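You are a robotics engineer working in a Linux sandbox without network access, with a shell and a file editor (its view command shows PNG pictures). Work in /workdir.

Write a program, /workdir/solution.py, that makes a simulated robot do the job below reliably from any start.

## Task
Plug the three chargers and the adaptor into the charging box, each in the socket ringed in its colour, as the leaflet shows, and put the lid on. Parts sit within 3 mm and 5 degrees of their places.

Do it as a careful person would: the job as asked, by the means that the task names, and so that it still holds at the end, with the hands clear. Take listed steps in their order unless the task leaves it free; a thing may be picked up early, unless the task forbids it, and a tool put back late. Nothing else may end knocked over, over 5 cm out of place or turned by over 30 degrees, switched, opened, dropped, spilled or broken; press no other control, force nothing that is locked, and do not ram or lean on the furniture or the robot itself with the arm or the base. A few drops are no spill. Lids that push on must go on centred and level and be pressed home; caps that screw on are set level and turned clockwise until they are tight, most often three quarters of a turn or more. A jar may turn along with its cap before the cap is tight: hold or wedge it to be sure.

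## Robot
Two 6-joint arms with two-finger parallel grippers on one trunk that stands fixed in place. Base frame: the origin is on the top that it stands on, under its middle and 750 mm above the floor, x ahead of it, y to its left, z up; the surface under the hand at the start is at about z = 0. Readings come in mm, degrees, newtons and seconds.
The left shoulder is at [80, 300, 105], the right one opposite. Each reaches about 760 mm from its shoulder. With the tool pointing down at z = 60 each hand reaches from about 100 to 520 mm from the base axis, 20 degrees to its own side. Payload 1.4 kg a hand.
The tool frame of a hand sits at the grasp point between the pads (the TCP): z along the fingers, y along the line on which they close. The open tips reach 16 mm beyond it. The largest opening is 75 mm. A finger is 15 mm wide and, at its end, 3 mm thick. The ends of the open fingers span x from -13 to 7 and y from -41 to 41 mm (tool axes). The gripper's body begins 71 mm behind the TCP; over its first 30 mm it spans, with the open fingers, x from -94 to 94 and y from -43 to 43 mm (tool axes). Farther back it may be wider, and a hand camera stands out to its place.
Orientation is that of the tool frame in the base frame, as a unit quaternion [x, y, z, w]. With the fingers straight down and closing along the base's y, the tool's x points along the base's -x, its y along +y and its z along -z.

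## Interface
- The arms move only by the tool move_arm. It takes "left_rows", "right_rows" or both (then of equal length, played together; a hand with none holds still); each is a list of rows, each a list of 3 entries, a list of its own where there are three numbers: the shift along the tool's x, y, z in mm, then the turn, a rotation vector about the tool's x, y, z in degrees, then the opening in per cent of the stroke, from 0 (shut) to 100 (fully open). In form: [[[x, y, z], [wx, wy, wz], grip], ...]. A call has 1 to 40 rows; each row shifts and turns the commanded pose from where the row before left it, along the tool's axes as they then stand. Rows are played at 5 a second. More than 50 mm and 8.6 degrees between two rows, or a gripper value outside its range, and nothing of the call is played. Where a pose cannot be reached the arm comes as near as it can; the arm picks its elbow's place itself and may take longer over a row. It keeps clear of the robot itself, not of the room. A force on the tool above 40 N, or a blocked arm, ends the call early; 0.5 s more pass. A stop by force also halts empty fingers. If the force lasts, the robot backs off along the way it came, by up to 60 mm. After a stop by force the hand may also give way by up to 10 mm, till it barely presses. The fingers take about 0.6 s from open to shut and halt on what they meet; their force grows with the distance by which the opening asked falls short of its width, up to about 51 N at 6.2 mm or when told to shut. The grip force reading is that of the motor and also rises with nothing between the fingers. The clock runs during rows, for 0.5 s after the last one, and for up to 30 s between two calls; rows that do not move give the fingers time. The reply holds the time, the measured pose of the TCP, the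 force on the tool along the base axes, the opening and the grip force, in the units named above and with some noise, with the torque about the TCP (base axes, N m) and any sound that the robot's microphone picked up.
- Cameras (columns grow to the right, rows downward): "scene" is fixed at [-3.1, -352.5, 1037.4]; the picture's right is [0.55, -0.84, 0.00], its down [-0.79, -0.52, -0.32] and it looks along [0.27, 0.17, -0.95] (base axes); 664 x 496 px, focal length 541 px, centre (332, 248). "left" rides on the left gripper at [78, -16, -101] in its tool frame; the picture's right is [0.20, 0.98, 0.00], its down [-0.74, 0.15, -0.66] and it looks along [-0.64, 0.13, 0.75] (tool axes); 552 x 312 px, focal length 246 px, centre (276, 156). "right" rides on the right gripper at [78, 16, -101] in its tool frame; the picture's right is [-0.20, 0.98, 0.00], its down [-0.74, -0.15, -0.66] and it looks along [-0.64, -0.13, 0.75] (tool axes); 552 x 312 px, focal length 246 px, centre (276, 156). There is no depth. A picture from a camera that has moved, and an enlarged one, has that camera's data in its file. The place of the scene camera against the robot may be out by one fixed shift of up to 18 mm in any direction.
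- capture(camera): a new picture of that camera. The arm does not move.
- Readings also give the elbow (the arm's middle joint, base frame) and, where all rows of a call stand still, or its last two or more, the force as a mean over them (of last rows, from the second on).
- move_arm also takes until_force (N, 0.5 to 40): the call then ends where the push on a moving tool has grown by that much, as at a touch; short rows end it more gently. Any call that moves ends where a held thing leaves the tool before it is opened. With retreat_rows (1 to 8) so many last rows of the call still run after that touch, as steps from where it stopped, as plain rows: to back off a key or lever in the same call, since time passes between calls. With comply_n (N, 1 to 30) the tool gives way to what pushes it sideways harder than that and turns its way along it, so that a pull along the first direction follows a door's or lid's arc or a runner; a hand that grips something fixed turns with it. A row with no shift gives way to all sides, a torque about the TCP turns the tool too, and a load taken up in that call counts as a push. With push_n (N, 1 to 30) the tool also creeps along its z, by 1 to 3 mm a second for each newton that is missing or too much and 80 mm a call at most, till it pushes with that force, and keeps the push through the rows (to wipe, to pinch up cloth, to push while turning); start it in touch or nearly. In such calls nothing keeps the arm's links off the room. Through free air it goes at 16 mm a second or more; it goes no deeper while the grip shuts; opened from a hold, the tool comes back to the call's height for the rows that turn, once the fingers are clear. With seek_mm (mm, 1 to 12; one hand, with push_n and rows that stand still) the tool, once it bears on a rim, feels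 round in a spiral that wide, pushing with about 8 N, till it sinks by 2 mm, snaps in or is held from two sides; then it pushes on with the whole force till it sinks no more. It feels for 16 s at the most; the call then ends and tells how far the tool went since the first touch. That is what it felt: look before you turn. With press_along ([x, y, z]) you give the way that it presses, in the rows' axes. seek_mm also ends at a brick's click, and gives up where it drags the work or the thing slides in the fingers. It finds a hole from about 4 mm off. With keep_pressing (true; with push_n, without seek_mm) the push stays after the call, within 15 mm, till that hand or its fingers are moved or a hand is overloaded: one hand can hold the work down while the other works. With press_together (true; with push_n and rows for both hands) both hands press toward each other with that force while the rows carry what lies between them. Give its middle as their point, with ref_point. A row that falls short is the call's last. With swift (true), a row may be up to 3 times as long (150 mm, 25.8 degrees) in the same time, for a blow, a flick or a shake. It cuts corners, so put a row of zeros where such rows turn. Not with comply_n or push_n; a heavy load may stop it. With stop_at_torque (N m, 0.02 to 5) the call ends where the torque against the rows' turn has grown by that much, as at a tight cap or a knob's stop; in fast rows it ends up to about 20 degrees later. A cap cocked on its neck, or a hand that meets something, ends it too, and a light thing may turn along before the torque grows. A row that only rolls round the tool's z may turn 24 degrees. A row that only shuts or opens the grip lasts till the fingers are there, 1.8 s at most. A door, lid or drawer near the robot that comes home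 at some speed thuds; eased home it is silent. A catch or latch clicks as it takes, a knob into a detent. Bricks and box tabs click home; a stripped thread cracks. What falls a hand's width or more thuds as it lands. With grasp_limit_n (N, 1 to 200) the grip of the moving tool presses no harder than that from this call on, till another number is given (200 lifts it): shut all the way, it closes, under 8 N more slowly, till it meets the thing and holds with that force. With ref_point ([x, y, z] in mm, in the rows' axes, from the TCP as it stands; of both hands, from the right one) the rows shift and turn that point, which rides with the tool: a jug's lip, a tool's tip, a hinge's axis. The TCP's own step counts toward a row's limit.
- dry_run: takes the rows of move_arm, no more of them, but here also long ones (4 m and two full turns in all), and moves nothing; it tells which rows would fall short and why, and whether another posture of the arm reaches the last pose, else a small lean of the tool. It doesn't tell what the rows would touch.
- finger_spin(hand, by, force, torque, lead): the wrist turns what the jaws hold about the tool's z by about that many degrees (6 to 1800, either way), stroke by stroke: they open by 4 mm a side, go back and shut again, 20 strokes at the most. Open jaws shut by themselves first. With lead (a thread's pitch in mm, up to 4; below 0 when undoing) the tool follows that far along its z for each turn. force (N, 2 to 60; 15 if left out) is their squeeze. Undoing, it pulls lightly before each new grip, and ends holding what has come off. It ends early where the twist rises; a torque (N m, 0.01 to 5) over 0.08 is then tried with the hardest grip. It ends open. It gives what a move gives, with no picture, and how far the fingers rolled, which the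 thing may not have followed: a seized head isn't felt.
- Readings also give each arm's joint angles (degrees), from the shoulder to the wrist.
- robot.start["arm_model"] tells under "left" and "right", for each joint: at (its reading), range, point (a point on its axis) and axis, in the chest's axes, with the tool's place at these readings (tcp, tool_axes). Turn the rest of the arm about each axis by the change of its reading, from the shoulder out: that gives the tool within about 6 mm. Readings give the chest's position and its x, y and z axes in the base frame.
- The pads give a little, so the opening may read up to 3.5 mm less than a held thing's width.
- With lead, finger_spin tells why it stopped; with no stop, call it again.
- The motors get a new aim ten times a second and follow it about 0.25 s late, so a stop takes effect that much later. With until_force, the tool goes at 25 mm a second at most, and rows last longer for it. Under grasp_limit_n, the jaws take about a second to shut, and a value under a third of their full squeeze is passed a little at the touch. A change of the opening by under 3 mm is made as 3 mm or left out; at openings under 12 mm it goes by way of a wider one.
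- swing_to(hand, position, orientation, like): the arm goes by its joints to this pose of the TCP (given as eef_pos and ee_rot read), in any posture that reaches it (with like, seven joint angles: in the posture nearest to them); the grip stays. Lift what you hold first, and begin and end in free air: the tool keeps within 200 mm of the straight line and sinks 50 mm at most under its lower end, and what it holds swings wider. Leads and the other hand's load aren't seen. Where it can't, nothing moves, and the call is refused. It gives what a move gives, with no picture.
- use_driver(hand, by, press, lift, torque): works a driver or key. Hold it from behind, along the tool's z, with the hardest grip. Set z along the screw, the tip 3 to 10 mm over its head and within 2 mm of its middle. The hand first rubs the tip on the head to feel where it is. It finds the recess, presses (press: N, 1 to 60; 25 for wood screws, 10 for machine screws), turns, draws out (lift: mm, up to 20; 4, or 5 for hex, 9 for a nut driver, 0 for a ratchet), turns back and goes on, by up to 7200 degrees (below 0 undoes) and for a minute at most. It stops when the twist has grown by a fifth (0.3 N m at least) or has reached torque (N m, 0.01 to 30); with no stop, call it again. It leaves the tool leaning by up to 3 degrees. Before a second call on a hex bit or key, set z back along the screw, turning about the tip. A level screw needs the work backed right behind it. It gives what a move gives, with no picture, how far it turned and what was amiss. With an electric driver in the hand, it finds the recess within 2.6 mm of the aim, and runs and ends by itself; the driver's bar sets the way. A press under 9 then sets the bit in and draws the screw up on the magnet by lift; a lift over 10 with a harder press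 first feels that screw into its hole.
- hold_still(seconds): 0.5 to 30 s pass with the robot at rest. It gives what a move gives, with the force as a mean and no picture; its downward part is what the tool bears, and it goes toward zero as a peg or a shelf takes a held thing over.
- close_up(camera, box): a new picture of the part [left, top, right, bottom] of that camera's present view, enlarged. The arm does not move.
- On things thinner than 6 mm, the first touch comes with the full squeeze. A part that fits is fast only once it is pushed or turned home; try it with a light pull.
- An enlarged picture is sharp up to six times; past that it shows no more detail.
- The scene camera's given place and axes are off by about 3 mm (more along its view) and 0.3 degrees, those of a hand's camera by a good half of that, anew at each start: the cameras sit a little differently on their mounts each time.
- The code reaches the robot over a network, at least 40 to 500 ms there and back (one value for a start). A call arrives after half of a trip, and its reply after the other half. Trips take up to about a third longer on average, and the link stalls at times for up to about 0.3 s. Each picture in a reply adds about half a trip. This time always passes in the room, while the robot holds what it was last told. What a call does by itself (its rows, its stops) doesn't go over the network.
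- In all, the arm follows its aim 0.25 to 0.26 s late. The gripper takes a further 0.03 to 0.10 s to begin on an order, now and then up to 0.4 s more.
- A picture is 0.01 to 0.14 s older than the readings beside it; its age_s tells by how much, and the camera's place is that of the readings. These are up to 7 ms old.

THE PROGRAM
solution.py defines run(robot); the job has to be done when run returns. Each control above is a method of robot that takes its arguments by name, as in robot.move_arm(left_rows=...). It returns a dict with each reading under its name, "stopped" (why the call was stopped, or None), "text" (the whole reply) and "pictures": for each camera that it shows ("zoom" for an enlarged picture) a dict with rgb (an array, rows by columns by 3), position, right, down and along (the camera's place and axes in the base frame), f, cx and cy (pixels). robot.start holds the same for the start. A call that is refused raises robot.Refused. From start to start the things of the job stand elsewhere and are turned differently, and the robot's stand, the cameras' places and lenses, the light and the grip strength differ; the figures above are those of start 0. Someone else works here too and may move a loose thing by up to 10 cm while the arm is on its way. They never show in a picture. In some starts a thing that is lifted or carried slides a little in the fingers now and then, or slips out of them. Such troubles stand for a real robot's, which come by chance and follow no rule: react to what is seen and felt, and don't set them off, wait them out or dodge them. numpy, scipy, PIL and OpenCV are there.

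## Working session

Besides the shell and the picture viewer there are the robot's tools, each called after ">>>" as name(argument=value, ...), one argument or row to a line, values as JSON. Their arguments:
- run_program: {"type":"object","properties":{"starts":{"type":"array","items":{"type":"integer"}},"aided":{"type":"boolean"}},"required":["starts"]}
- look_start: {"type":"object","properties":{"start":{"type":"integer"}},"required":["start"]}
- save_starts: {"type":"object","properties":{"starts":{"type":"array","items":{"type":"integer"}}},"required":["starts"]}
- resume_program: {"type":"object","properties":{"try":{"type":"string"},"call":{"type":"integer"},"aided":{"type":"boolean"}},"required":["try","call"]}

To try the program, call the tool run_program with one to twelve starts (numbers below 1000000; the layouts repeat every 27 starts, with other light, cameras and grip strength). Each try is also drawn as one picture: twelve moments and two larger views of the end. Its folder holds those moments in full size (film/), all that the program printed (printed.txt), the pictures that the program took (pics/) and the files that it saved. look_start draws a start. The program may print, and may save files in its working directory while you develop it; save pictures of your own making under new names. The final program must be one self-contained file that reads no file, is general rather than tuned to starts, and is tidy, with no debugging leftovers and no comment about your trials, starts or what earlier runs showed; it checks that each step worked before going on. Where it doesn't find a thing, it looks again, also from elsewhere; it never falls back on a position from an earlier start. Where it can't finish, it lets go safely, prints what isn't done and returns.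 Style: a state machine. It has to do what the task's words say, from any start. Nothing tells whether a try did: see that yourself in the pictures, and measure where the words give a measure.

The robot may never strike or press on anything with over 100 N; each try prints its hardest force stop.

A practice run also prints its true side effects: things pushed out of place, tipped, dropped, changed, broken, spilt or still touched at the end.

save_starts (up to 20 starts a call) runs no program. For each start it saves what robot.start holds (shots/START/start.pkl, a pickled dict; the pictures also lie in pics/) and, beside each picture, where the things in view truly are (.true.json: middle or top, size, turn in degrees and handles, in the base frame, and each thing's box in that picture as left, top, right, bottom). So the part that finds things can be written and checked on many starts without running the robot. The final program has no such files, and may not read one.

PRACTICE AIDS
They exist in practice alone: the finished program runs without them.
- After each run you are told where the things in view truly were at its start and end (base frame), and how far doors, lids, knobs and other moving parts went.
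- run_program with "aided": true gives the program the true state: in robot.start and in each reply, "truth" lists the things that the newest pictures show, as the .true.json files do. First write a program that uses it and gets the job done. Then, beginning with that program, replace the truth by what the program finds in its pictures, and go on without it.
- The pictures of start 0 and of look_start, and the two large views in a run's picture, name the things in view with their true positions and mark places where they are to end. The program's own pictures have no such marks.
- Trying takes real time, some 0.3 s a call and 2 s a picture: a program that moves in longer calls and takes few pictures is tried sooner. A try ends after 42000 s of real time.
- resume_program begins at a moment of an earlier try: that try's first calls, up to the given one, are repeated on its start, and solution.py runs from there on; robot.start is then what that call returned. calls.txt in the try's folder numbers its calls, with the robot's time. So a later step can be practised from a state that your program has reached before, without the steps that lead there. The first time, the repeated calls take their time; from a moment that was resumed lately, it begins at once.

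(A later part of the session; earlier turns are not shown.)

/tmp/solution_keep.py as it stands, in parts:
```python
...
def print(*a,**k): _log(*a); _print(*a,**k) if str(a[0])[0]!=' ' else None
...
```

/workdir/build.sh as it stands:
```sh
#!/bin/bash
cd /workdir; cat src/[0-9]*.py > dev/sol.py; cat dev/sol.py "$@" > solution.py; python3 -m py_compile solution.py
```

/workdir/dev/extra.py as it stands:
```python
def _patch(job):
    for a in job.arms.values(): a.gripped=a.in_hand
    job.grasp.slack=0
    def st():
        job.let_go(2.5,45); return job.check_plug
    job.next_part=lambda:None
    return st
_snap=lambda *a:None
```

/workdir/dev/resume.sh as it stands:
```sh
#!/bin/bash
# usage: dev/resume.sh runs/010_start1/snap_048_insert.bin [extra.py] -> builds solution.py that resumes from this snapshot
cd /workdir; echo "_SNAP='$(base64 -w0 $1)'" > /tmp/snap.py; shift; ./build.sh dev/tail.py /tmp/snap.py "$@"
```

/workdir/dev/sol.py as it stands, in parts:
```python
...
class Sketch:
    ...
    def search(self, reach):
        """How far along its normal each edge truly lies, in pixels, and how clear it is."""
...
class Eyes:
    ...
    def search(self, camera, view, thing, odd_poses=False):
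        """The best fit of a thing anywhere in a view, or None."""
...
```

```bash
cd /workdir && dev/resume.sh runs/039_start23/snap_307_choose.bin
```

```text
(no output)
```

>>> resume_program(
  try="039_start23",
  call=307,
  aided=true,
)

```text
start 23: the program ran to its end; ended at 1116 s after 286 calls; force stops 0; side effects: none; picture: runs/040_start23/film.png
truly, at the start (base frame, mm): blue charger middle [417.0, 45.0, 13.0], turned -18.0 degrees; black charger middle [127.0, -140.0, 17.0], turned -96.0 degrees; pink charger middle [154.0, 14.0, 14.0], turned 148.0 degrees; grey adaptor middle [235.0, -257.0, 20.0], turned -4.0 degrees; charging box lid middle [319.0, 337.0, 18.0], turned 2.0 degrees; battery cover middle [350.0, 450.0, 8.0], turned -105.0 degrees; charger holder middle [320.0, -155.0, 14.0], turned -90.0 degrees; charging box cord middle [543.0, -148.0, 21.0]; leaflet middle [590.0, 118.0, 133.0], turned -93.0 degrees; charging box middle [270.0, 80.0, 41.0], turned -90.0 degrees; camera body middle [337.0, 534.0, 18.0], turned -78.0 degrees; charging box plug middle [687.0, -220.0, 160.0], turned -90.0 degrees; leaflet middle [559.0, 690.0, 133.0], turned -90.0 degrees
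truly, at the end (base frame, mm): charging box lid middle [270.0, 80.0, 94.0], turned -90.0 degrees; camera battery middle [230.0, 460.0, 14.0], turned -15.0 degrees; steel thumb nut middle [225.0, 550.0, 8.0], turned 90.0 degrees; battery cover middle [350.0, 450.0, 8.0], turned -105.0 degrees; camera body middle [337.0, 534.0, 18.0], turned -78.0 degrees; charger holder middle [321.0, -149.0, 14.0], turned -91.0 degrees; charging box cord middle [543.0, -148.0, 21.0]; charging box middle [270.0, 80.0, 41.0], turned -90.0 degrees; leaflet middle [559.0, 690.0, 133.0], turned -90.0 degrees
```

```bash
cd /workdir && grep "^\[.*\] \(==\|!!\)" runs/040_start23/log.txt | grep -v "choose\|next_part\|bring\|withdraw" | cut -c1-130; python3 dev/verdict.py 040; cat dev/verdict.py
```

```text
[308] == take pink left w28 tilt -6 q[-74.  11.  25.  49.  -5.  14.] t=535 real=44
[321] == set_down table [400. 100.  38.] tilt -6 q[-27.  34.  -7.  59.   0. -32.] t=584 real=115
[329] == inspect  t=631 real=162
[333] == take pink left w36 tilt 43 q[  -6.   25.   26.   34.  -45. -104.] t=666 real=231
[344] == set_down table [400. 119.  14.] tilt -30 q[-19.  21.  12.  47. -31.  64.] t=710 real=255
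[351] == inspect  t=735 real=272
[356] == take pink right w36 tilt -40 q[ 44.  39. -10.  29.  28. -39.] t=747 real=283
[370] == set_down holder [ 333. -154.   28.] tilt 49 q[-2. 14. 39. 40. 49. 83.] t=769 real=299
[385] == inspect  t=795 real=326
[391] == take pink right w36 tilt -13 q[ 30.   9.  19.  55.  12. -61.] t=808 real=337
[405] == insert socket [269.  64.  34.] tilt -14 q[ 61.  32. -15.  66. -12.  59.] t=826 real=352
[408] == insert socket [269.  65.  34.] tilt -7 q[ 58.  35. -21.  71.  -6.  56.] t=834 real=362
[424] == push_home  t=852 real=384
[433] == check_plug  t=867 real=404
[434] == inspect  t=867 real=408
[439] == take grey right w66 tilt -4 q[ 21. -17.  50.  54.   4. -67.] t=878 real=421
[451] == set_down table [ 343. -232.   20.] tilt -4 q[ 18.   8.  29.  50.   3. -44.] t=896 real=438
[458] == inspect  t=912 real=452
[464] == take grey right w66 tilt -49 q[ -6. -12.  56.  21.  44. -59.] t=918 real=460
[477] == set_down holder [ 289. -150.   25.] tilt 41 q[ 2.  5. 45. 39. 41. 90.] t=938 real=475
[482] == set_down holder [ 259. -151.   28.] tilt 48 q[-2.  1. 52. 39. 48. 85.] t=949 real=489
[497] == inspect  t=970 real=510
[503] == take grey left w40 tilt -26 q[-68.  46. -35.  69.  21. -70.] t=983 real=521
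[516] == insert socket [268.  13.  34.] tilt -26 q[-49.   9.  19.  43. -19.  33.] t=1002 real=535
[544] == push_home  t=1036 real=571
[552] == check_plug  t=1049 real=583
[553] == inspect  t=1049 real=583
[557] == sight_box  t=1054 real=587
[561] == take lid left w12.0 tilt -8 q[10.  4. 32. 47. -4.  3.] t=1060 real=590
[572] == cover rim [270.  80.  76.] tilt -8 q[-46.   8.  10.  67.  -8.  39.] t=1075 real=600
[591] == check_lid  t=1110 real=635
[592] == finish  t=1110 real=636
[593] == report  t=1116 real=639
040_start23  blue blac pink grey char | waiting 0 setbacks 0 press_top 0 takes 8 maxF 28 
import sys,glob,re; sys.path.insert(0,'/workdir/dev')
from snap import *
Z={'blue charger':(88,42),'black charger':(36,46),'pink charger':(-16,44),'grey adaptor':(-84,43),'charging box lid':(0,94)}
for d in sorted(sum([glob.glob(f'/workdir/runs/{a}*') for a in sys.argv[1:]],[])):
    fs=sorted(glob.glob(d+'/snap_*.bin'),key=lambda f:int(f.split('snap_')[1].split('_')[0]))
    if not fs: continue
    j=load(fs[-1]); t=j.truth; b=np.array(t['charging box']['centre']); out=''
    for n,(y,z) in Z.items():
        e=np.array(t[n]['centre'])-[b[0],b[1]+y,z]; out+=f" {n.split()[0][:4]}{'' if np.abs(e).max()<1.5 else e.round().astype(int).tolist()}"
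    log=open(d+'/log.txt').read()
    F=[np.linalg.norm(np.array(x.split(),float)) for x in re.findall(r'move \{[^}]*\} \[([^\]]*)\]',log)]
    print(d.split('/')[-1],out,'| waiting',len(j.waiting),'setbacks',log.count('SETBACK'),'press_top',log.count('== press_top'),'takes',log.count('== take'),f'maxF {max(F+[0]):.0f}','EXC'*('Traceback' in log))
```

```bash
cd /workdir && ./build.sh dev/tail.py
```

```text
(no output)
```

>>> run_program(
  starts=[45,51,52,50,27,29,35,42,33,47,31,40],
  aided=true,
)

```text
start 45: the program ran to its end; ended at 980 s after 507 calls; force stops 0; side effects: none; picture: runs/041_start45/film.png
truly, at the start (base frame, mm): blue charger middle [101.0, -568.0, 13.0], turned -95.0 degrees; black charger middle [52.0, -450.0, 17.0], turned -11.0 degrees; pink charger middle [434.0, -409.0, 14.0], turned 73.0 degrees; grey adaptor middle [363.0, -668.0, 20.0], turned 153.0 degrees; charging box lid middle [282.0, -77.0, 18.0], turned 12.0 degrees; leaflet middle [559.0, 290.0, 133.0], turned -90.0 degrees; charging box middle [270.0, -320.0, 41.0], turned -90.0 degrees; camera body middle [337.0, 134.0, 18.0], turned -78.0 degrees; leaflet middle [601.0, -295.0, 133.0], turned -90.0 degrees; camera bracket middle [356.0, 488.0, 9.0], turned -96.0 degrees; wrist cuff middle [235.0, 440.0, 44.0], turned -82.0 degrees; steel thumb nut middle [225.0, 150.0, 8.0], turned 90.0 degrees; battery cover middle [350.0, 50.0, 8.0], turned -105.0 degrees; charger holder middle [320.0, -555.0, 14.0], turned -90.0 degrees; camera battery middle [230.0, 60.0, 14.0], turned -15.0 degrees; charging box cord middle [543.0, -548.0, 21.0]
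truly, at the end (base frame, mm): charging box lid middle [270.0, -320.0, 94.0], turned -90.0 degrees; wrist cuff middle [235.0, 440.0, 44.0], turned -82.0 degrees; charging box middle [270.0, -320.0, 41.0], turned -90.0 degrees; camera bracket middle [356.0, 488.0, 9.0], turned -96.0 degrees; charger holder middle [320.0, -555.0, 14.0], turned -90.0 degrees; steel thumb nut middle [225.0, 150.0, 8.0], turned 90.0 degrees; leaflet middle [601.0, -295.0, 133.0], turned -90.0 degrees; charging box cord middle [543.0, -548.0, 21.0]; camera body middle [337.0, 134.0, 18.0], turned -78.0 degrees; leaflet middle [559.0, 290.0, 133.0], turned -90.0 degrees; camera battery middle [230.0, 60.0, 14.0], turned -15.0 degrees
setback choose the grey part cannot be taken where it lies;

start 51: the program ran to its end; ended at 5147 s after 2166 calls; force stops 0; side effects: none; picture: runs/041_start51/film.png
truly, at the start (base frame, mm): blue charger middle [404.0, -4.0, 13.0], turned 81.0 degrees; pink charger middle [38.0, -126.0, 14.0], turned -3.0 degrees; charging box lid middle [307.0, 341.0, 18.0], turned -5.0 degrees; battery cover middle [350.0, 450.0, 8.0], turned -105.0 degrees; charger holder middle [320.0, -155.0, 14.0], turned -90.0 degrees; leaflet middle [599.0, 200.0, 133.0], turned -91.0 degrees; charging box cord middle [543.0, -148.0, 21.0]; camera battery middle [230.0, 460.0, 14.0], turned -15.0 degrees; charging box middle [270.0, 80.0, 41.0], turned -90.0 degrees; camera body middle [337.0, 534.0, 18.0], turned -78.0 degrees; charging box plug middle [687.0, -220.0, 160.0], turned -90.0 degrees; leaflet middle [559.0, 690.0, 133.0], turned -90.0 degrees
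truly, at the end (base frame, mm): black charger middle [123.0, 54.0, 17.0], turned -157.0 degrees; pink charger middle [38.0, -126.0, 14.0], turned -3.0 degrees; grey adaptor middle [275.0, -258.0, 20.0], turned 45.0 degrees; charging box lid middle [307.0, 341.0, 18.0], turned -5.0 degrees; camera battery middle [230.0, 460.0, 14.0], turned -15.0 degrees; battery cover middle [350.0, 450.0, 8.0], turned -105.0 degrees; camera body middle [337.0, 534.0, 18.0], turned -78.0 degrees; charger holder middle [320.0, -155.0, 14.0], turned -90.0 degrees; charging box cord middle [543.0, -148.0, 21.0]; charging box middle [270.0, 80.0, 41.0], turned -90.0 degrees; leaflet middle [559.0, 690.0, 133.0], turned -90.0 degrees; charging box plug middle [687.0, -220.0, 160.0], turned -90.0 degrees
setback scout not found: black; setback choose the black part cannot be taken where it lies; setback inspect the black part is not where it was; setback scout not found: black; setback inspect the black part is not where it was; setback scout not found: black; setback scout not found: black; setback scout not found: black; setback scout not found: black; setback take the black part is not where it was; setback scout not found: black; setback take the black part is not where it was; setback choose the black part cannot be taken where it lies; setback inspect the black part is not where it was; setback inspect the black part is not where it was; setback scout not found: black; Giving up: not found: black.
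Not done: the black part, the pink part, the grey part, the lid part.

start 52: the program ran to its end; ended at 809 s after 457 calls; force stops 0; side effects: none; picture: runs/041_start52/film.png
truly, at the start (base frame, mm): blue charger middle [125.0, -120.0, 13.0], turned -175.0 degrees; black charger middle [294.0, -309.0, 17.0], turned 51.0 degrees; pink charger middle [316.0, 162.0, 14.0], turned 10.0 degrees; grey adaptor middle [356.0, -1.0, 20.0], turned 56.0 degrees; charging box lid middle [255.0, 279.0, 18.0], turned -1.0 degrees; charging box cord middle [493.0, -198.0, 21.0]; battery cover middle [300.0, 400.0, 8.0], turned -105.0 degrees; charger holder middle [261.0, -197.0, 14.0], turned -87.0 degrees; camera body middle [287.0, 484.0, 18.0], turned -78.0 degrees; leaflet middle [542.0, 90.0, 133.0], turned -89.0 degrees; camera battery middle [180.0, 410.0, 14.0], turned -15.0 degrees; steel thumb nut middle [175.0, 500.0, 8.0], turned 90.0 degrees; charging box middle [220.0, 30.0, 41.0], turned -90.0 degrees; leaflet middle [509.0, 640.0, 133.0], turned -90.0 degrees
truly, at the end (base frame, mm): grey adaptor middle [220.0, -54.0, 43.0], turned 90.0 degrees; charging box lid middle [221.0, 30.0, 94.0], turned -90.0 degrees; camera battery middle [180.0, 410.0, 14.0], turned -15.0 degrees; battery cover middle [300.0, 400.0, 8.0], turned -105.0 degrees; charger holder middle [261.0, -194.0, 14.0], turned -87.0 degrees; charging box cord middle [493.0, -198.0, 21.0]; leaflet middle [509.0, 640.0, 133.0], turned -90.0 degrees; charging box plug middle [637.0, -270.0, 160.0], turned -90.0 degrees; charging box middle [220.0, 30.0, 41.0], turned -90.0 degrees
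setback take the right arm stays short of its aim;

start 50: the program ran to its end; ended at 777 s after 464 calls; force stops 0; side effects: none; picture: runs/041_start50/film.png
truly, at the start (base frame, mm): blue charger middle [417.0, 45.0, 13.0], turned -18.0 degrees; black charger middle [127.0, -140.0, 17.0], turned -96.0 degrees; pink charger middle [154.0, 14.0, 14.0], turned 148.0 degrees; grey adaptor middle [235.0, -257.0, 20.0], turned -4.0 degrees; charging box lid middle [319.0, 337.0, 18.0], turned 2.0 degrees; battery cover middle [350.0, 450.0, 8.0], turned -105.0 degrees; charger holder middle [320.0, -155.0, 14.0], turned -90.0 degrees; charging box cord middle [543.0, -148.0, 21.0]; leaflet middle [590.0, 118.0, 133.0], turned -93.0 degrees; charging box middle [270.0, 80.0, 41.0], turned -90.0 degrees; camera body middle [337.0, 534.0, 18.0], turned -78.0 degrees; charging box plug middle [687.0, -220.0, 160.0], turned -90.0 degrees; steel thumb nut middle [225.0, 550.0, 8.0], turned 90.0 degrees; leaflet middle [559.0, 690.0, 133.0], turned -90.0 degrees
truly, at the end (base frame, mm): charging box lid middle [270.0, 80.0, 94.0], turned -90.0 degrees; camera battery middle [230.0, 460.0, 14.0], turned -15.0 degrees; steel thumb nut middle [225.0, 550.0, 8.0], turned 90.0 degrees; battery cover middle [350.0, 450.0, 8.0], turned -105.0 degrees; camera body middle [337.0, 534.0, 18.0], turned -78.0 degrees; charger holder middle [322.0, -148.0, 14.0], turned -91.0 degrees; charging box cord middle [543.0, -148.0, 21.0]; charging box middle [270.0, 80.0, 41.0], turned -90.0 degrees; leaflet middle [559.0, 690.0, 133.0], turned -90.0 degrees
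setback take the blue part is not where it was;

start 27: the program ran to its end; ended at 797 s after 472 calls; force stops 0; side effects: none; picture: runs/041_start27/film.png
truly, at the start (base frame, mm): blue charger middle [458.0, -412.0, 35.0], turned 169.0 degrees; black charger middle [404.0, -156.0, 17.0], turned -29.0 degrees; pink charger middle [121.0, -169.0, 14.0], turned -29.0 degrees; grey adaptor middle [263.0, -419.0, 25.0], turned -22.0 degrees; charging box lid middle [234.0, 124.0, 18.0], turned 11.0 degrees; camera body middle [337.0, 334.0, 18.0], turned -78.0 degrees; battery cover middle [350.0, 250.0, 8.0], turned -105.0 degrees; charger holder middle [344.0, -391.0, 14.0], turned -101.0 degrees; charging box cord middle [543.0, -348.0, 21.0]; camera battery middle [230.0, 260.0, 14.0], turned -15.0 degrees; steel thumb nut middle [225.0, 350.0, 8.0], turned 90.0 degrees; charging box middle [270.0, -120.0, 41.0], turned -90.0 degrees; leaflet middle [559.0, 490.0, 133.0], turned -90.0 degrees; leaflet middle [594.0, -55.0, 133.0], turned -91.0 degrees; charging box plug middle [687.0, -420.0, 160.0], turned -90.0 degrees; wrist cuff middle [235.0, 640.0, 44.0], turned -82.0 degrees
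truly, at the end (base frame, mm): blue charger middle [270.0, -32.0, 42.0], turned -90.0 degrees; black charger middle [270.0, -84.0, 46.0], turned 90.0 degrees; pink charger middle [270.0, -136.0, 44.0], turned 90.0 degrees; charging box lid middle [270.0, -120.0, 94.0], turned 90.0 degrees; charger holder middle [343.0, -391.0, 14.0], turned -101.0 degrees; steel thumb nut middle [225.0, 350.0, 8.0], turned 90.0 degrees; camera body middle [337.0, 334.0, 18.0], turned -78.0 degrees; camera battery middle [230.0, 260.0, 14.0], turned -15.0 degrees; charging box middle [270.0, -120.0, 41.0], turned -90.0 degrees; battery cover middle [350.0, 250.0, 8.0], turned -105.0 degrees; camera bracket middle [356.0, 688.0, 9.0], turned -96.0 degrees; charging box cord middle [543.0, -348.0, 21.0]; leaflet middle [559.0, 490.0, 133.0], turned -90.0 degrees; charging box plug middle [687.0, -420.0, 160.0], turned -90.0 degrees
setback take the pink part is not where it was; setback set_down the left arm was stopped in row 10 (left hand): the held thing left the tool; the commanded pose is now the measured one; setback withdraw the pink part has slipped out;

start 29: the program ran to its end; ended at 874 s after 600 calls; force stops 0; side effects: none; picture: runs/041_start29/film.png
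truly, at the start (base frame, mm): blue charger middle [277.0, -638.0, 13.0], turned 63.0 degrees; black charger middle [156.0, -498.0, 17.0], turned -98.0 degrees; pink charger middle [1.0, -572.0, 14.0], turned -163.0 degrees; grey adaptor middle [354.0, -307.0, 20.0], turned -57.0 degrees; charging box lid middle [257.0, -83.0, 18.0], turned -7.0 degrees; leaflet middle [510.0, 290.0, 133.0], turned -90.0 degrees; leaflet middle [544.0, -280.0, 133.0], turned -90.0 degrees; charging box middle [220.0, -320.0, 41.0], turned -90.0 degrees; camera body middle [287.0, 134.0, 18.0], turned -78.0 degrees; camera bracket middle [306.0, 488.0, 9.0], turned -96.0 degrees; battery cover middle [300.0, 50.0, 8.0], turned -105.0 degrees; charging box cord middle [493.0, -548.0, 21.0]; charger holder middle [264.0, -553.0, 14.0], turned -90.0 degrees; camera battery middle [180.0, 60.0, 14.0], turned -15.0 degrees; charging box plug middle [637.0, -620.0, 160.0], turned -90.0 degrees
truly, at the end (base frame, mm): charging box lid middle [220.0, -320.0, 94.0], turned -90.0 degrees; charging box middle [220.0, -320.0, 41.0], turned -90.0 degrees; charger holder middle [264.0, -555.0, 14.0], turned -91.0 degrees; leaflet middle [544.0, -280.0, 133.0], turned -90.0 degrees; steel thumb nut middle [175.0, 150.0, 8.0], turned 90.0 degrees; charging box cord middle [493.0, -548.0, 21.0]; leaflet middle [510.0, 290.0, 133.0], turned -90.0 degrees; camera body middle [287.0, 134.0, 18.0], turned -78.0 degrees; camera battery middle [180.0, 60.0, 14.0], turned -15.0 degrees; battery cover middle [300.0, 50.0, 8.0], turned -105.0 degrees

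start 35: the program ran to its end; ended at 735 s after 449 calls; force stops 0; side effects: none; picture: runs/041_start35/film.png
truly, at the start (base frame, mm): blue charger middle [409.0, -161.0, 13.0], turned 0.0 degrees; black charger middle [393.0, -442.0, 17.0], turned -68.0 degrees; pink charger middle [146.0, -245.0, 14.0], turned 59.0 degrees; grey adaptor middle [201.0, -463.0, 20.0], turned -35.0 degrees; charging box lid middle [264.0, 123.0, 18.0], turned 7.0 degrees; camera body middle [337.0, 334.0, 18.0], turned -78.0 degrees; battery cover middle [350.0, 250.0, 8.0], turned -105.0 degrees; charger holder middle [320.0, -355.0, 14.0], turned -90.0 degrees; charging box cord middle [543.0, -348.0, 21.0]; camera battery middle [230.0, 260.0, 14.0], turned -15.0 degrees; steel thumb nut middle [225.0, 350.0, 8.0], turned 90.0 degrees; charging box middle [270.0, -120.0, 41.0], turned -90.0 degrees; leaflet middle [559.0, 490.0, 133.0], turned -90.0 degrees; leaflet middle [596.0, -100.0, 133.0], turned -90.0 degrees; charging box plug middle [687.0, -420.0, 160.0], turned -90.0 degrees
truly, at the end (base frame, mm): blue charger middle [270.0, -32.0, 42.0], turned 90.0 degrees; charging box lid middle [269.0, -121.0, 94.0], turned 90.0 degrees; charger holder middle [320.0, -355.0, 14.0], turned -90.0 degrees; steel thumb nut middle [225.0, 350.0, 8.0], turned 90.0 degrees; camera body middle [337.0, 334.0, 18.0], turned -78.0 degrees; camera battery middle [230.0, 260.0, 14.0], turned -15.0 degrees; charging box middle [270.0, -120.0, 41.0], turned -90.0 degrees; battery cover middle [350.0, 250.0, 8.0], turned -105.0 degrees; charging box cord middle [543.0, -348.0, 21.0]; leaflet middle [559.0, 490.0, 133.0], turned -90.0 degrees; charging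 box plug middle [687.0, -420.0, 160.0], turned -90.0 degrees; leaflet middle [596.0, -100.0, 133.0], turned -90.0 degrees

start 42: the program ran to its end; ended at 848 s after 483 calls; force stops 0; side effects: none; picture: runs/041_start42/film.png
truly, at the start (base frame, mm): blue charger middle [388.0, 137.0, 13.0], turned -39.0 degrees; black charger middle [177.0, -211.0, 19.0], turned 99.0 degrees; pink charger middle [294.0, -101.0, 14.0], turned 120.0 degrees; grey adaptor middle [365.0, -268.0, 20.0], turned 83.0 degrees; charging box lid middle [255.0, 307.0, 18.0], turned 4.0 degrees; battery cover middle [350.0, 450.0, 8.0], turned -105.0 degrees; charger holder middle [320.0, -155.0, 14.0], turned -90.0 degrees; charging box cord middle [543.0, -148.0, 21.0]; leaflet middle [585.0, 119.0, 133.0], turned -90.0 degrees; charging box middle [270.0, 80.0, 41.0], turned -90.0 degrees; camera body middle [337.0, 534.0, 18.0], turned -78.0 degrees; charging box plug middle [687.0, -220.0, 160.0], turned -90.0 degrees; leaflet middle [559.0, 690.0, 133.0], turned -90.0 degrees
truly, at the end (base frame, mm): charging box lid middle [270.0, 80.0, 94.0], turned -90.0 degrees; camera battery middle [230.0, 460.0, 14.0], turned -15.0 degrees; steel thumb nut middle [225.0, 550.0, 8.0], turned 90.0 degrees; battery cover middle [350.0, 450.0, 8.0], turned -105.0 degrees; camera body middle [337.0, 534.0, 18.0], turned -78.0 degrees; charger holder middle [320.0, -154.0, 14.0], turned -90.0 degrees; charging box cord middle [543.0, -148.0, 21.0]; charging box middle [270.0, 80.0, 41.0], turned -90.0 degrees; leaflet middle [559.0, 690.0, 133.0], turned -90.0 degrees
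setback inspect the lid part is not where it was;

start 33: the program ran to its end; ended at 674 s after 423 calls; force stops 0; side effects: none; picture: runs/041_start33/film.png
truly, at the start (base frame, mm): blue charger middle [87.0, -126.0, 13.0], turned 46.0 degrees; black charger middle [416.0, 168.0, 17.0], turned -13.0 degrees; pink charger middle [407.0, -3.0, 14.0], turned 151.0 degrees; grey adaptor middle [235.0, -277.0, 20.0], turned 101.0 degrees; charging box lid middle [331.0, 326.0, 18.0], turned -10.0 degrees; battery cover middle [350.0, 450.0, 8.0], turned -105.0 degrees; charger holder middle [320.0, -155.0, 14.0], turned -90.0 degrees; charging box cord middle [543.0, -148.0, 21.0]; leaflet middle [589.0, 130.0, 133.0], turned -88.0 degrees; charging box middle [270.0, 80.0, 41.0], turned -90.0 degrees; camera body middle [337.0, 534.0, 18.0], turned -78.0 degrees; charging box plug middle [687.0, -220.0, 160.0], turned -90.0 degrees; leaflet middle [559.0, 690.0, 133.0], turned -90.0 degrees
truly, at the end (base frame, mm): charging box lid middle [270.0, 80.0, 94.0], turned -90.0 degrees; camera battery middle [230.0, 460.0, 14.0], turned -15.0 degrees; steel thumb nut middle [225.0, 550.0, 8.0], turned 90.0 degrees; battery cover middle [350.0, 450.0, 8.0], turned -105.0 degrees; camera body middle [337.0, 534.0, 18.0], turned -78.0 degrees; charger holder middle [320.0, -151.0, 14.0], turned -90.0 degrees; charging box cord middle [543.0, -148.0, 21.0]; charging box middle [270.0, 80.0, 41.0], turned -90.0 degrees; leaflet middle [559.0, 690.0, 133.0], turned -90.0 degrees

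start 47: the program ran to its end; ended at 1384 s after 702 calls; force stops 0; side effects: wc leaflet was pushed out of place; picture: runs/041_start47/film.png
truly, at the start (base frame, mm): blue charger middle [417.0, -1.0, 13.0], turned 74.0 degrees; black charger middle [142.0, 38.0, 17.0], turned 88.0 degrees; pink charger middle [285.0, -95.0, 14.0], turned -121.0 degrees; grey adaptor middle [239.0, -277.0, 20.0], turned 41.0 degrees; charging box lid middle [251.0, 300.0, 18.0], turned -2.0 degrees; battery cover middle [350.0, 450.0, 8.0], turned -105.0 degrees; charger holder middle [320.0, -155.0, 14.0], turned -90.0 degrees; charging box cord middle [543.0, -148.0, 21.0]; leaflet middle [593.0, 139.0, 133.0], turned -91.0 degrees; camera battery middle [230.0, 460.0, 14.0], turned -15.0 degrees; charging box middle [270.0, 80.0, 41.0], turned -90.0 degrees; camera body middle [337.0, 534.0, 18.0], turned -78.0 degrees; steel thumb nut middle [225.0, 550.0, 8.0], turned 90.0 degrees; leaflet middle [559.0, 690.0, 133.0], turned -90.0 degrees
truly, at the end (base frame, mm): blue charger middle [270.0, 168.0, 42.0], turned -90.0 degrees; charging box lid middle [270.0, 81.0, 94.0], turned -90.0 degrees; camera battery middle [230.0, 460.0, 14.0], turned -15.0 degrees; steel thumb nut middle [225.0, 550.0, 8.0], turned 90.0 degrees; battery cover middle [326.0, 457.0, 8.0], turned -90.0 degrees; camera body middle [307.0, 547.0, 18.0], turned -55.0 degrees; charger holder middle [321.0, -151.0, 14.0], turned -90.0 degrees; leaflet middle [472.0, 342.0, 133.0], turned -91.0 degrees; charging box cord middle [543.0, -148.0, 21.0]; charging box middle [270.0, 80.0, 41.0], turned -90.0 degrees
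setback inspect the black part is not where it was; setback scout not found: black;

start 31: the program ran to its end; ended at 876 s after 467 calls; force stops 0; side effects: none; picture: runs/041_start31/film.png
truly, at the start (base frame, mm): blue charger middle [148.0, 36.0, 13.0], turned 31.0 degrees; black charger middle [129.0, -114.0, 17.0], turned 25.0 degrees; pink charger middle [448.0, 135.0, 14.0], turned -17.0 degrees; grey adaptor middle [268.0, -272.0, 20.0], turned 173.0 degrees; charging box lid middle [294.0, 307.0, 18.0], turned -5.0 degrees; charger holder middle [320.0, -155.0, 14.0], turned -90.0 degrees; battery cover middle [350.0, 450.0, 8.0], turned -105.0 degrees; charging box cord middle [543.0, -148.0, 21.0]; leaflet middle [596.0, 163.0, 133.0], turned -92.0 degrees; camera battery middle [230.0, 460.0, 14.0], turned -15.0 degrees; charging box middle [270.0, 80.0, 41.0], turned -90.0 degrees; camera body middle [337.0, 534.0, 18.0], turned -78.0 degrees; charging box plug middle [687.0, -220.0, 160.0], turned -90.0 degrees; leaflet middle [559.0, 690.0, 133.0], turned -90.0 degrees
truly, at the end (base frame, mm): blue charger middle [270.0, 168.0, 42.0], turned -90.0 degrees; charging box lid middle [270.0, 80.0, 94.0], turned -90.0 degrees; camera battery middle [230.0, 460.0, 14.0], turned -15.0 degrees; battery cover middle [350.0, 450.0, 8.0], turned -105.0 degrees; camera body middle [337.0, 534.0, 18.0], turned -78.0 degrees; charger holder middle [320.0, -152.0, 14.0], turned -90.0 degrees; charging box cord middle [543.0, -148.0, 21.0]; charging box middle [270.0, 80.0, 41.0], turned -90.0 degrees; leaflet middle [559.0, 690.0, 133.0], turned -90.0 degrees

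start 40: the program ran to its end; ended at 1230 s after 610 calls; force stops 0; side effects: none; picture: runs/041_start40/film.png
truly, at the start (base frame, mm): blue charger middle [400.0, -187.0, 13.0], turned -75.0 degrees; black charger middle [394.0, -371.0, 17.0], turned 175.0 degrees; pink charger middle [98.0, -599.0, 14.0], turned 153.0 degrees; grey adaptor middle [202.0, -509.0, 26.0], turned -163.0 degrees; charging box lid middle [217.0, -83.0, 18.0], turned -176.0 degrees; leaflet middle [559.0, 290.0, 133.0], turned -90.0 degrees; charging box middle [270.0, -320.0, 41.0], turned -90.0 degrees; leaflet middle [596.0, -274.0, 133.0], turned -88.0 degrees; camera body middle [337.0, 134.0, 18.0], turned -78.0 degrees; camera bracket middle [356.0, 488.0, 9.0], turned -96.0 degrees; wrist cuff middle [235.0, 440.0, 44.0], turned -82.0 degrees; steel thumb nut middle [225.0, 150.0, 8.0], turned 90.0 degrees; battery cover middle [350.0, 50.0, 8.0], turned -105.0 degrees; charger holder middle [320.0, -555.0, 14.0], turned -90.0 degrees; camera battery middle [230.0, 60.0, 14.0], turned -15.0 degrees; charging box cord middle [543.0, -548.0, 21.0]
truly, at the end (base frame, mm): charging box lid middle [270.0, -320.0, 94.0], turned 90.0 degrees; wrist cuff middle [235.0, 440.0, 44.0], turned -82.0 degrees; charging box middle [270.0, -320.0, 41.0], turned -90.0 degrees; marker block middle [240.0, 535.0, 16.0], turned -100.0 degrees; camera bracket middle [356.0, 488.0, 9.0], turned -96.0 degrees; charger holder middle [320.0, -557.0, 14.0], turned -90.0 degrees; leaflet middle [596.0, -274.0, 133.0], turned -88.0 degrees; steel thumb nut middle [225.0, 150.0, 8.0], turned 90.0 degrees; charging box cord middle [543.0, -548.0, 21.0]; camera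 body middle [337.0, 134.0, 18.0], turned -78.0 degrees; leaflet middle [559.0, 290.0, 133.0], turned -90.0 degrees; camera battery middle [230.0, 60.0, 14.0], turned -15.0 degrees
setback choose the blue part cannot be taken where it lies; setback scout not found: blue;
```

```bash
cd /workdir; python3 dev/verdict.py 041; sed -n 1,45p runs/041_start51/log.txt | cut -c1-190
```

```text
041_start27  blue blac pink grey char | waiting 0 setbacks 3 press_top 0 takes 13 maxF 23 
041_start29  blue blac pink grey char | waiting 0 setbacks 0 press_top 0 takes 13 maxF 24 
041_start31  blue blac pink grey char | waiting 0 setbacks 0 press_top 1 takes 11 maxF 34 
041_start33  blue blac pink grey char | waiting 0 setbacks 0 press_top 0 takes 10 maxF 22 
041_start35  blue blac pink grey char | waiting 0 setbacks 0 press_top 0 takes 12 maxF 25 
041_start40  blue blac pink grey char | waiting 0 setbacks 2 press_top 0 takes 12 maxF 22 
041_start42  blue blac pink grey char | waiting 0 setbacks 1 press_top 0 takes 12 maxF 24 
041_start45  blue blac pink grey char | waiting 0 setbacks 1 press_top 0 takes 12 maxF 23 
041_start47  blue blac pink grey char | waiting 0 setbacks 2 press_top 0 takes 13 maxF 25 
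041_start50  blue blac pink grey char | waiting 0 setbacks 1 press_top 0 takes 12 maxF 25 
041_start51  blue blac[-147, -62, -29] pink[-232, -190, -30] grey[5, -254, -23] char[37, 261, -76] | waiting 4 setbacks 16 press_top 0 takes 5 maxF 23 
041_start52  blue blac pink grey char | waiting 0 setbacks 1 press_top 0 takes 12 maxF 22 
[0] == begin  t=0 real=0
[1]   fit feet m0.31 sh0.57 st0.69 li0.00 moved [ 4.9 -2.7 -8. ] [-0.5  0.  -0.5] err 
[1] == survey  t=0 real=1
[5]   fit box m-0.27 sh0.71 st0.09 li0.31 moved [ 1.1 12.6 -8.7] [-0.1 -0.1 -0.9] err [-64.9 328.6  -8.7]
[6]   fit box m-0.28 sh0.73 st0.11 li0.29 moved [  7.   22.7 -10.6] [-0.1 -0.  -1.5] err [-31.  338.7 -10.6]
[7]   fit box m-0.28 sh0.75 st0.11 li0.28 moved [-18.   -3.1  -2.9] [ 0. -0.  2.] err [  4.  340.9  -2.9]
[8]   fit lid m0.80 sh1.00 st0.90 li0.93 moved [-8.7 13.8 11.4] [ 0.6 -0.3  0.2] err [ 0.3 12.8 11.4]
[9]   fit holder m-0.05 sh0.48 st0.18 li0.70 moved [-22.8  -1.   -6. ] [ 0.  -0.   9.1] err [-122.8   90.    -6. ]
[10]   fit holder m-0.05 sh0.46 st0.19 li0.71 moved [-20.3   9.1 -17. ] [ 0.1 -0.   9.1] err [-116.3   64.1  -17. ]
[11]   fit holder m-0.23 sh0.46 st0.08 li0.33 moved [  0.2 -10.8   4.8] [ 0.   0.  -2.1] err [ 60.2 436.2   4.8]
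[12]   identify grey m0.25 sh0.60 st0.60 li0.86 ha0.03 pin0/0.00 moved [0.8 1.5 0.2] [-0.2 -7.4 -0.9] err [-219.   629.3   -1.6]
[13]   identify grey m-0.29 sh0.73 st0.33 li0.99 ha0.68 pin0/0.00 moved [ 2.7 -0.3  4. ] [-0.3  8.9 -0.2] err [-403.4    7.    13.9]
[14]   identify grey m-0.00 sh0.62 st0.50 li0.65 ha0.37 pin0/0.00 moved [-1.3 -0.7 -0.8] [-0.1  0.3 -2.9] err [-263.7   18.8  -22.4]
[15]   identify grey m-0.09 sh0.45 st0.35 li0.99 ha0.62 pin0/0.00 moved [-0.2  0.7 -0.7] [0.  0.1 2. ] err [-411.7  674.6  -26.5]
[16]   identify grey m-0.04 sh0.73 st0.46 li0.37 ha0.09 pin0/0.00 moved [ 1.1 -2.9 -3. ] [ 0.2 -0.  -2.1] err [ 89.3 707.   -8.2]
[17]   identify grey m-0.17 sh0.73 st0.31 li0.99 ha0.72 pin0/0.00 moved [-1.4  0.6  0.7] [-0.  -0.2 -2.2] err [-410.9  553.9   -0.3]
[18]   identify pink m0.10 sh0.24 st0.77 li0.84 ha0.03 pin0/0.00 moved [ 1.4  0.1 -0.3] [ 0.  -0.   1.7] err [ 20.5 -24.9  -2.1]
[19]   identify black m0.01 sh0.64 st0.46 li0.98 ha0.46 pin2/0.03 moved [-1.4  0.2 -1.2] [ 0.7 -6.9 -0.1] err 
[20]   identify black m0.04 sh0.56 st0.43 li0.87 ha0.36 pin0/0.00 moved [-0.8 -0.4 -0.5] [ 0.1 -0.2 -1.3] err 
[21]   identify black m0.01 sh0.75 st0.53 li0.93 ha0.54 pin5/0.00 moved [-4.7 -3.5 13.1] [  2.  -16.6  -4.9] err 
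[22]   identify black m-0.20 sh0.43 st0.47 li0.96 ha0.64 pin0/0.00 moved [  0.4   4.7 -16.6] [-0.6  6.1  0.1] err 
[23]   identify black m0.04 sh0.75 st0.49 li0.73 ha0.34 pin6/0.00 moved [ 1.2 -2.8 -2.3] [0.1 0.6 1.2] err 
[24]   identify black m0.04 sh0.98 st0.44 li0.95 ha0.44 pin48/0.34 moved [-0.3  1.4  1.2] [ 0.2 -0.3  0. ] err 
[25]   identify blue m-0.04 sh0.86 st0.38 li0.72 ha0.11 pin26/0.19 moved [ 0.  -0.9 -0.4] [ 0.  -0.2 -0.9] err [-169.8  460.9    4.1]
[26]   identify blue m-0.16 sh0.67 st0.43 li0.25 ha0.20 pin0/0.00 moved [0.4 0.3 0.4] [ 0.   0.2 -0.3] err [-408.8 -221.1  -12.9]
[27]   identify blue m-0.01 sh0.83 st0.53 li0.15 ha0.09 pin22/0.57 moved [ 0.8 -0.6 -0.4] [0.2 0.2 0.4] err [-39.7 452.4  -9.1]
[28]   identify blue m-0.24 sh0.67 st0.31 li0.27 ha0.16 pin0/0.00 moved [ 0.8  0.1 -0.9] [-0.   0.2  1.1] err [-408.5 -281.7  -13.8]
[29]   identify blue m-0.35 sh0.46 st0.19 li0.24 ha0.21 pin0/0.00 moved [-0.3 -0.1 -0. ] [0.  0.1 1.5] err [-550.2  427.6   -5.4]
[33]   fit box m-0.11 sh0.20 st0.12 li0.00 moved [-4.8  9.5 -5.1] [ 0.2 -0.5  2. ] err [217.2 -26.5  -5.1]
[34]   fit box m-0.05 sh0.21 st0.25 li0.00 moved [19.7 -2.6  0.6] [ 0.3 -0.4  4.1] err [ 69.7 -78.6   0.6]
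[35]   fit box m-0.13 sh0.32 st0.14 li0.45 moved [  4.    2.  -10.8] [ 0.2 -0.1 -0.8] err [ 62.  -18.  -10.8]
[36]   fit holder m-0.07 sh0.51 st0.16 li0.69 moved [-20.6   7.4 -15.9] [0.1 0.1 7.4] err [-120.6   94.4  -15.9]
[37]   fit holder m-0.11 sh0.57 st0.18 li0.50 moved [ 0.2 -6.5 10. ] [ 0.2 -0.  -3.5] err [96.2 -3.5 10. ]
[38]   fit holder m-0.11 sh0.53 st0.11 li0.70 moved [-16.9  10.3 -18.7] [ 0.1 -0.   7.1] err [-112.9   61.3  -18.7]
[39]   identify grey m0.27 sh0.60 st0.60 li0.89 ha0.03 pin0/0.00 moved [-0.7  6.2  5.5] [-0.6 -7.3 -0.9] err [-218.9  627.9   -2.1]
[40]   identify grey m-0.29 sh0.73 st0.33 li0.99 ha0.68 pin0/0.00 moved [ 2.6 -0.2  3.8] [-0.1  8.9 -0.2] err [-403.5    7.2   13.5]
[41]   identify grey m0.03 sh0.55 st0.56 li0.65 ha0.40 pin0/0.00 moved [-1.3 -0.8 -0.8] [-0.1  0.3 -2.9] err [-263.7   18.8  -22.4]
[42]   identify grey m-0.07 sh0.45 st0.36 li0.99 ha0.59 pin0/0.00 moved [-0.3  0.6 -0.7] [0.  0.1 2. ] err [-411.8  674.5  -26.5]
[43]   identify grey m-0.03 sh0.73 st0.46 li0.39 ha0.11 pin0/0.00 moved [-0.6 -1.1 -0.8] [ 0.1  0.  -4.2] err [ 85.8 710.7  -3.7]
[44]   identify grey m-0.18 sh0.73 st0.31 li0.99 ha0.72 pin0/0.00 moved [-1.4  0.6  0.7] [-0.  -0.2 -2.2] err [-410.9  554.    -0.2]
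[45]   identify black m-0.03 sh0.62 st0.36 li0.96 ha0.46 pin0/0.00 moved [ 1.3  0.  -1.3] [0.  0.2 1. ] err 
[46]   identify black m0.13 sh1.00 st0.49 li0.89 ha0.52 pin48/0.67 moved [ 0.2 -0.1 -0.2] [-0.2 -0.2 -0.2] err 
[47]   identify black m0.06 sh0.69 st0.57 li0.93 ha0.48 pin0/0.00 moved [-1.9 -3.6  7.5] [  0.5 -19.   -1.9] err 
[48]   identify black m-0.22 sh0.60 st0.22 li0.97 ha0.65 pin2/0.00 moved [-1.9 -0.6  2.2] [-0.1 -0.  -4.2] err 
[49]   identify black m0.05 sh0.98 st0.44 li0.94 ha0.43 pin48/0.35 moved [-0.8  0.3  1.2] [ 0.2 -0.2  1.2] err 
```

```bash
cd /workdir && python3 - <<'E'
import re
log=open('runs/041_start51/log.txt').read().split('\n')
for l in log:
    m=re.search(r'identify black m(\S+).*err \[(.*)\]',l)
    if '==' in l and not re.search('choose|withdraw|bring',l) or '!!' in l: print(l[:110])
    elif m and (float(m[1])>0.33 or sum(abs(float(x)) for x in m[2].split())<70): print(re.sub(r'moved.*err','err',l)[:150])
E
ls runs/041_start51/pics | grep scene | head
```

```text
[0] == begin  t=0 real=0
[1] == survey  t=0 real=1
[78] == sweep  t=84 real=266
[93] == scout  t=134 real=299
[151]   identify black m-0.21 sh0.03 st0.53 li0.00 ha0.39 pin2/0.00 err [-9.8 22.6 -5.5]
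[275] !! SETBACK not found: black
[279] == survey  t=492 real=837
[306] == scout  t=531 real=906
[315]   identify black m0.48 sh0.43 st0.88 li0.80 ha0.20 pin19/0.88 err [-3.5 -2.4  2.7]
[315] == inspect  t=545 real=930
[319] == take blue right w34 tilt -8 q[ 40.  45. -26.  63.  -8.  50.] t=564 real=947
[334] == set_down table [ 360. -223.   13.] tilt -8 q[  9.  10.  27.  51. -10. 100.] t=588 real=970
[341] == inspect  t=608 real=987
[346] == take blue right w34 tilt 36 q[-13.  21.  29.  47.  32.  75.] t=614 real=996
[356] == set_down holder [ 266. -155.   27.] tilt -53 q[  9. -14.  52.  38.  50. -74.] t=629 real=1009
[369] == inspect  t=659 real=1040
[375] == take blue left w34 tilt -19 q[-64.  47. -36.  62.  -8.  22.] t=674 real=1054
[385] == insert socket [267. 169.  34.] tilt -18 q[-33. -10.  37.  49.   9. -32.] t=692 real=1069
[398] == push_home  t=713 real=1092
[406] == check_plug  t=728 real=1107
[407] == next_part  t=728 real=1108
[407] == inspect  t=728 real=1128
[410]   identify black m0.51 sh0.46 st0.93 li0.99 ha0.83 pin21/0.79 err [-4.8  2.2 -1.3]
[410] !! SETBACK the black part cannot be taken where it lies
[414] == survey  t=781 real=1180
[441] == scout  t=835 real=1271
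[472]   identify black m0.34 sh0.54 st0.68 li0.97 ha0.34 pin1/0.06 err [ 149.4 -318.6    2.8]
[488]   identify black m0.37 sh0.97 st0.55 li0.97 ha0.40 pin48/0.57 err [221.9 487.8  -0.1]
[506]   identify black m0.43 sh1.00 st0.73 li0.98 ha0.73 pin48/0.47 err [233.  400.5  12.7]
[509] == inspect  t=1008 real=1517
[516]   identify black m0.48 sh0.45 st0.86 li0.96 ha0.58 pin9/0.61 err [221.8 489.   -1.9]
[518]   identify black m0.37 sh1.00 st0.63 li0.97 ha0.78 pin48/0.75 err [238.2 400.4  12.2]
[527]   identify black m0.35 sh0.88 st0.56 li0.94 ha0.50 pin42/0.62 err [211.8 485.9   1.3]
[528] !! SETBACK the black part is not where it was
[532] == survey  t=1103 real=1597
[559] == scout  t=1154 real=1684
[670]   identify black m0.36 sh0.54 st0.69 li0.88 ha0.53 pin24/0.92 err [181.1 142.2   2.4]
[681] !! SETBACK not found: black
[685] == survey  t=1490 real=2086
[712] == scout  t=1545 real=2182
[744]   identify black m0.46 sh0.53 st0.85 li0.98 ha0.46 pin6/0.82 err [219.9 488.4  -1. ]
[746] == inspect  t=1634 real=2292
[765] !! SETBACK the black part is not where it was
[769] == survey  t=1706 real=2355
[796] == scout  t=1753 real=2431
[827]   identify black m0.24 sh0.37 st0.84 li0.63 ha0.15 pin0/0.00 err [-0.  14.3 -1.6]
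[920] !! SETBACK not found: black
[924] == survey  t=2078 real=2815
[951] == scout  t=2131 real=2902
[955]   identify black m0.35 sh0.62 st0.78 li0.98 ha0.85 pin8/0.00 err [205.3 479.8   5.6]
[980]   identify black m0.36 sh1.00 st0.72 li0.91 ha0.34 pin48/0.52 err [215.9 406.5  17.8]
[983]   identify black m0.10 sh0.29 st0.83 li0.60 ha0.15 pin1/0.82 err [-12.8  16.1  -0.7]
[1072] !! SETBACK not found: black
[1076] == survey  t=2454 real=3279
[1103] == scout  t=2507 real=3364
[1224] !! SETBACK not found: black
[1228] == survey  t=2816 real=3706
[1255] == scout  t=2865 real=3771
[1278]   identify black m0.34 sh0.50 st0.68 li0.88 ha0.53 pin15/0.83 err [212.  486.8   5.1]
[1355]   identify black m0.36 sh0.97 st0.60 li0.95 ha0.37 pin48/0.44 err [223.9 491.3   0.2]
[1384] !! SETBACK not found: black
[1388] == survey  t=3192 real=4129
[1415] == scout  t=3243 real=4200
[1436]   identify black m0.35 sh0.96 st0.56 li0.95 ha0.52 pin45/0.64 err [210.9 482.   -0.4]
[1454]   identify black m0.34 sh0.72 st0.66 li0.89 ha0.30 pin0/0.00 err [214.3 483.3   2.2]
[1471]   identify black m0.55 sh1.00 st0.77 li0.98 ha0.64 pin48/0.59 err [217.  398.2  13.2]
[1473] == inspect  t=3376 real=4367
[1482]   identify black m0.46 sh0.55 st0.84 li0.98 ha0.40 pin0/0.00 err [195.5 490.5   0.3]
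[1484] == take black left w34 tilt 37 q[19. 19. 33. 35. 35. 96.] t=3420 real=4404
[1487] !! SETBACK the black part is not where it was
[1491] == survey  t=3455 real=4414
[1518] == scout  t=3505 real=4489
[1534]   identify black m0.37 sh0.41 st0.91 li0.99 ha0.78 pin0/0.00 err [208.1 479.8   4.8]
[1595]   identify black m0.35 sh0.97 st0.55 li0.93 ha0.43 pin48/0.76 err [ 153.3 -298.5    5.2]
[1632] !! SETBACK not found: black
[1636] == survey  t=3791 real=4788
[1663] == scout  t=3842 real=4859
[1684]   identify black m0.55 sh0.70 st0.84 li0.95 ha0.15 pin1/0.00 err [234.5 396.3  -9.5]
[1685]   identify black m0.43 sh0.69 st0.77 li0.90 ha0.31 pin0/0.00 err [237.2 489.5   3.5]
[1689] == inspect  t=3901 real=4925
[1692]   identify black m0.45 sh1.00 st0.67 li0.85 ha0.32 pin48/0.68 err [216.7 401.8  10.3]
[1696]   identify black m0.47 sh1.00 st0.68 li0.87 ha0.32 pin48/0.69 err [216.3 402.1  10.4]
[1700] == take black left w40 tilt -50 q[ 47.  -1.  48.  17. -45.  52.] t=3923 real=4986
[1703] !! SETBACK the black part is not where it was
[1707] == survey  t=3975 real=4993
[1734] == scout  t=4024 real=5068
[1763]   identify black m0.34 sh0.50 st0.71 li0.84 ha0.14 pin5/0.00 err [215.1 393.4  -1.7]
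[1847]   identify black m0.43 sh0.45 st0.93 li0.76 ha0.52 pin32/0.91 err [-2.4  3.2  2.8]
[1847] == inspect  t=4309 real=5421
[1850]   identify black m0.54 sh0.46 st0.92 li0.99 ha0.63 pin13/0.90 err [-3.4  1.8 -1.3]
[1850] !! SETBACK the black part cannot be taken where it lies
[1854] == survey  t=4371 real=5465
[1881] == scout  t=4422 real=5546
[1910]   identify black m0.36 sh0.99 st0.54 li0.94 ha0.40 pin48/0.77 err [ 154.1 -299.7    4.6]
[1911]   identify black m0.53 sh0.51 st0.84 li0.94 ha0.08 pin48/0.79 err [  97.3 -168.2   -2.2]
[1915] == inspect  t=4508 real=5657
[1923]   identify black m0.36 sh0.67 st0.58 li0.93 ha0.33 pin48/0.79 err [ 155.5 -304.4   -2. ]
[1937] !! SETBACK the black part is not where it was
[1941] == survey  t=4592 real=5722
[1968] == scout  t=4641 real=5797
[1989]   identify black m0.49 sh0.58 st0.72 li0.91 ha0.14 pin48/0.83 err [ 156.1 -300.3    2.5]
[1992]   identify black m-0.31 sh0.61 st0.11 li0.78 ha0.72 pin36/0.30 err [ 27.2 -22.2  14.6]
[1993] == inspect  t=4700 real=5867
[2012] !! SETBACK the black part is not where it was
[2016] == survey  t=4762 real=5921
[2043] == scout  t=4810 real=5997
[2135]   identify black m-0.23 sh0.80 st0.24 li0.67 ha0.69 pin16/0.36 err [-3.8 47.8  1.2]
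[2141]   identify black m0.35 sh0.99 st0.54 li0.93 ha0.39 pin48/0.72 err [ 157.9 -291.9    5.1]
[2151]   identify black m-0.15 sh0.83 st0.18 li0.75 ha0.68 pin21/0.83 err [ 12.1 -48.    1.6]
[2161] !! SETBACK not found: black
[2161] == put_back  t=5116 real=6353
[2165] == lay_down  t=5142 real=6357
[2165] == finish  t=5142 real=6357
[2166] == report  t=5147 real=6360
000_scene.json
000_scene.png
001_scene.json
001_scene.png
005_scene.json
005_scene.png
039_scene.json
039_scene.png
072_scene.json
072_scene.png
```

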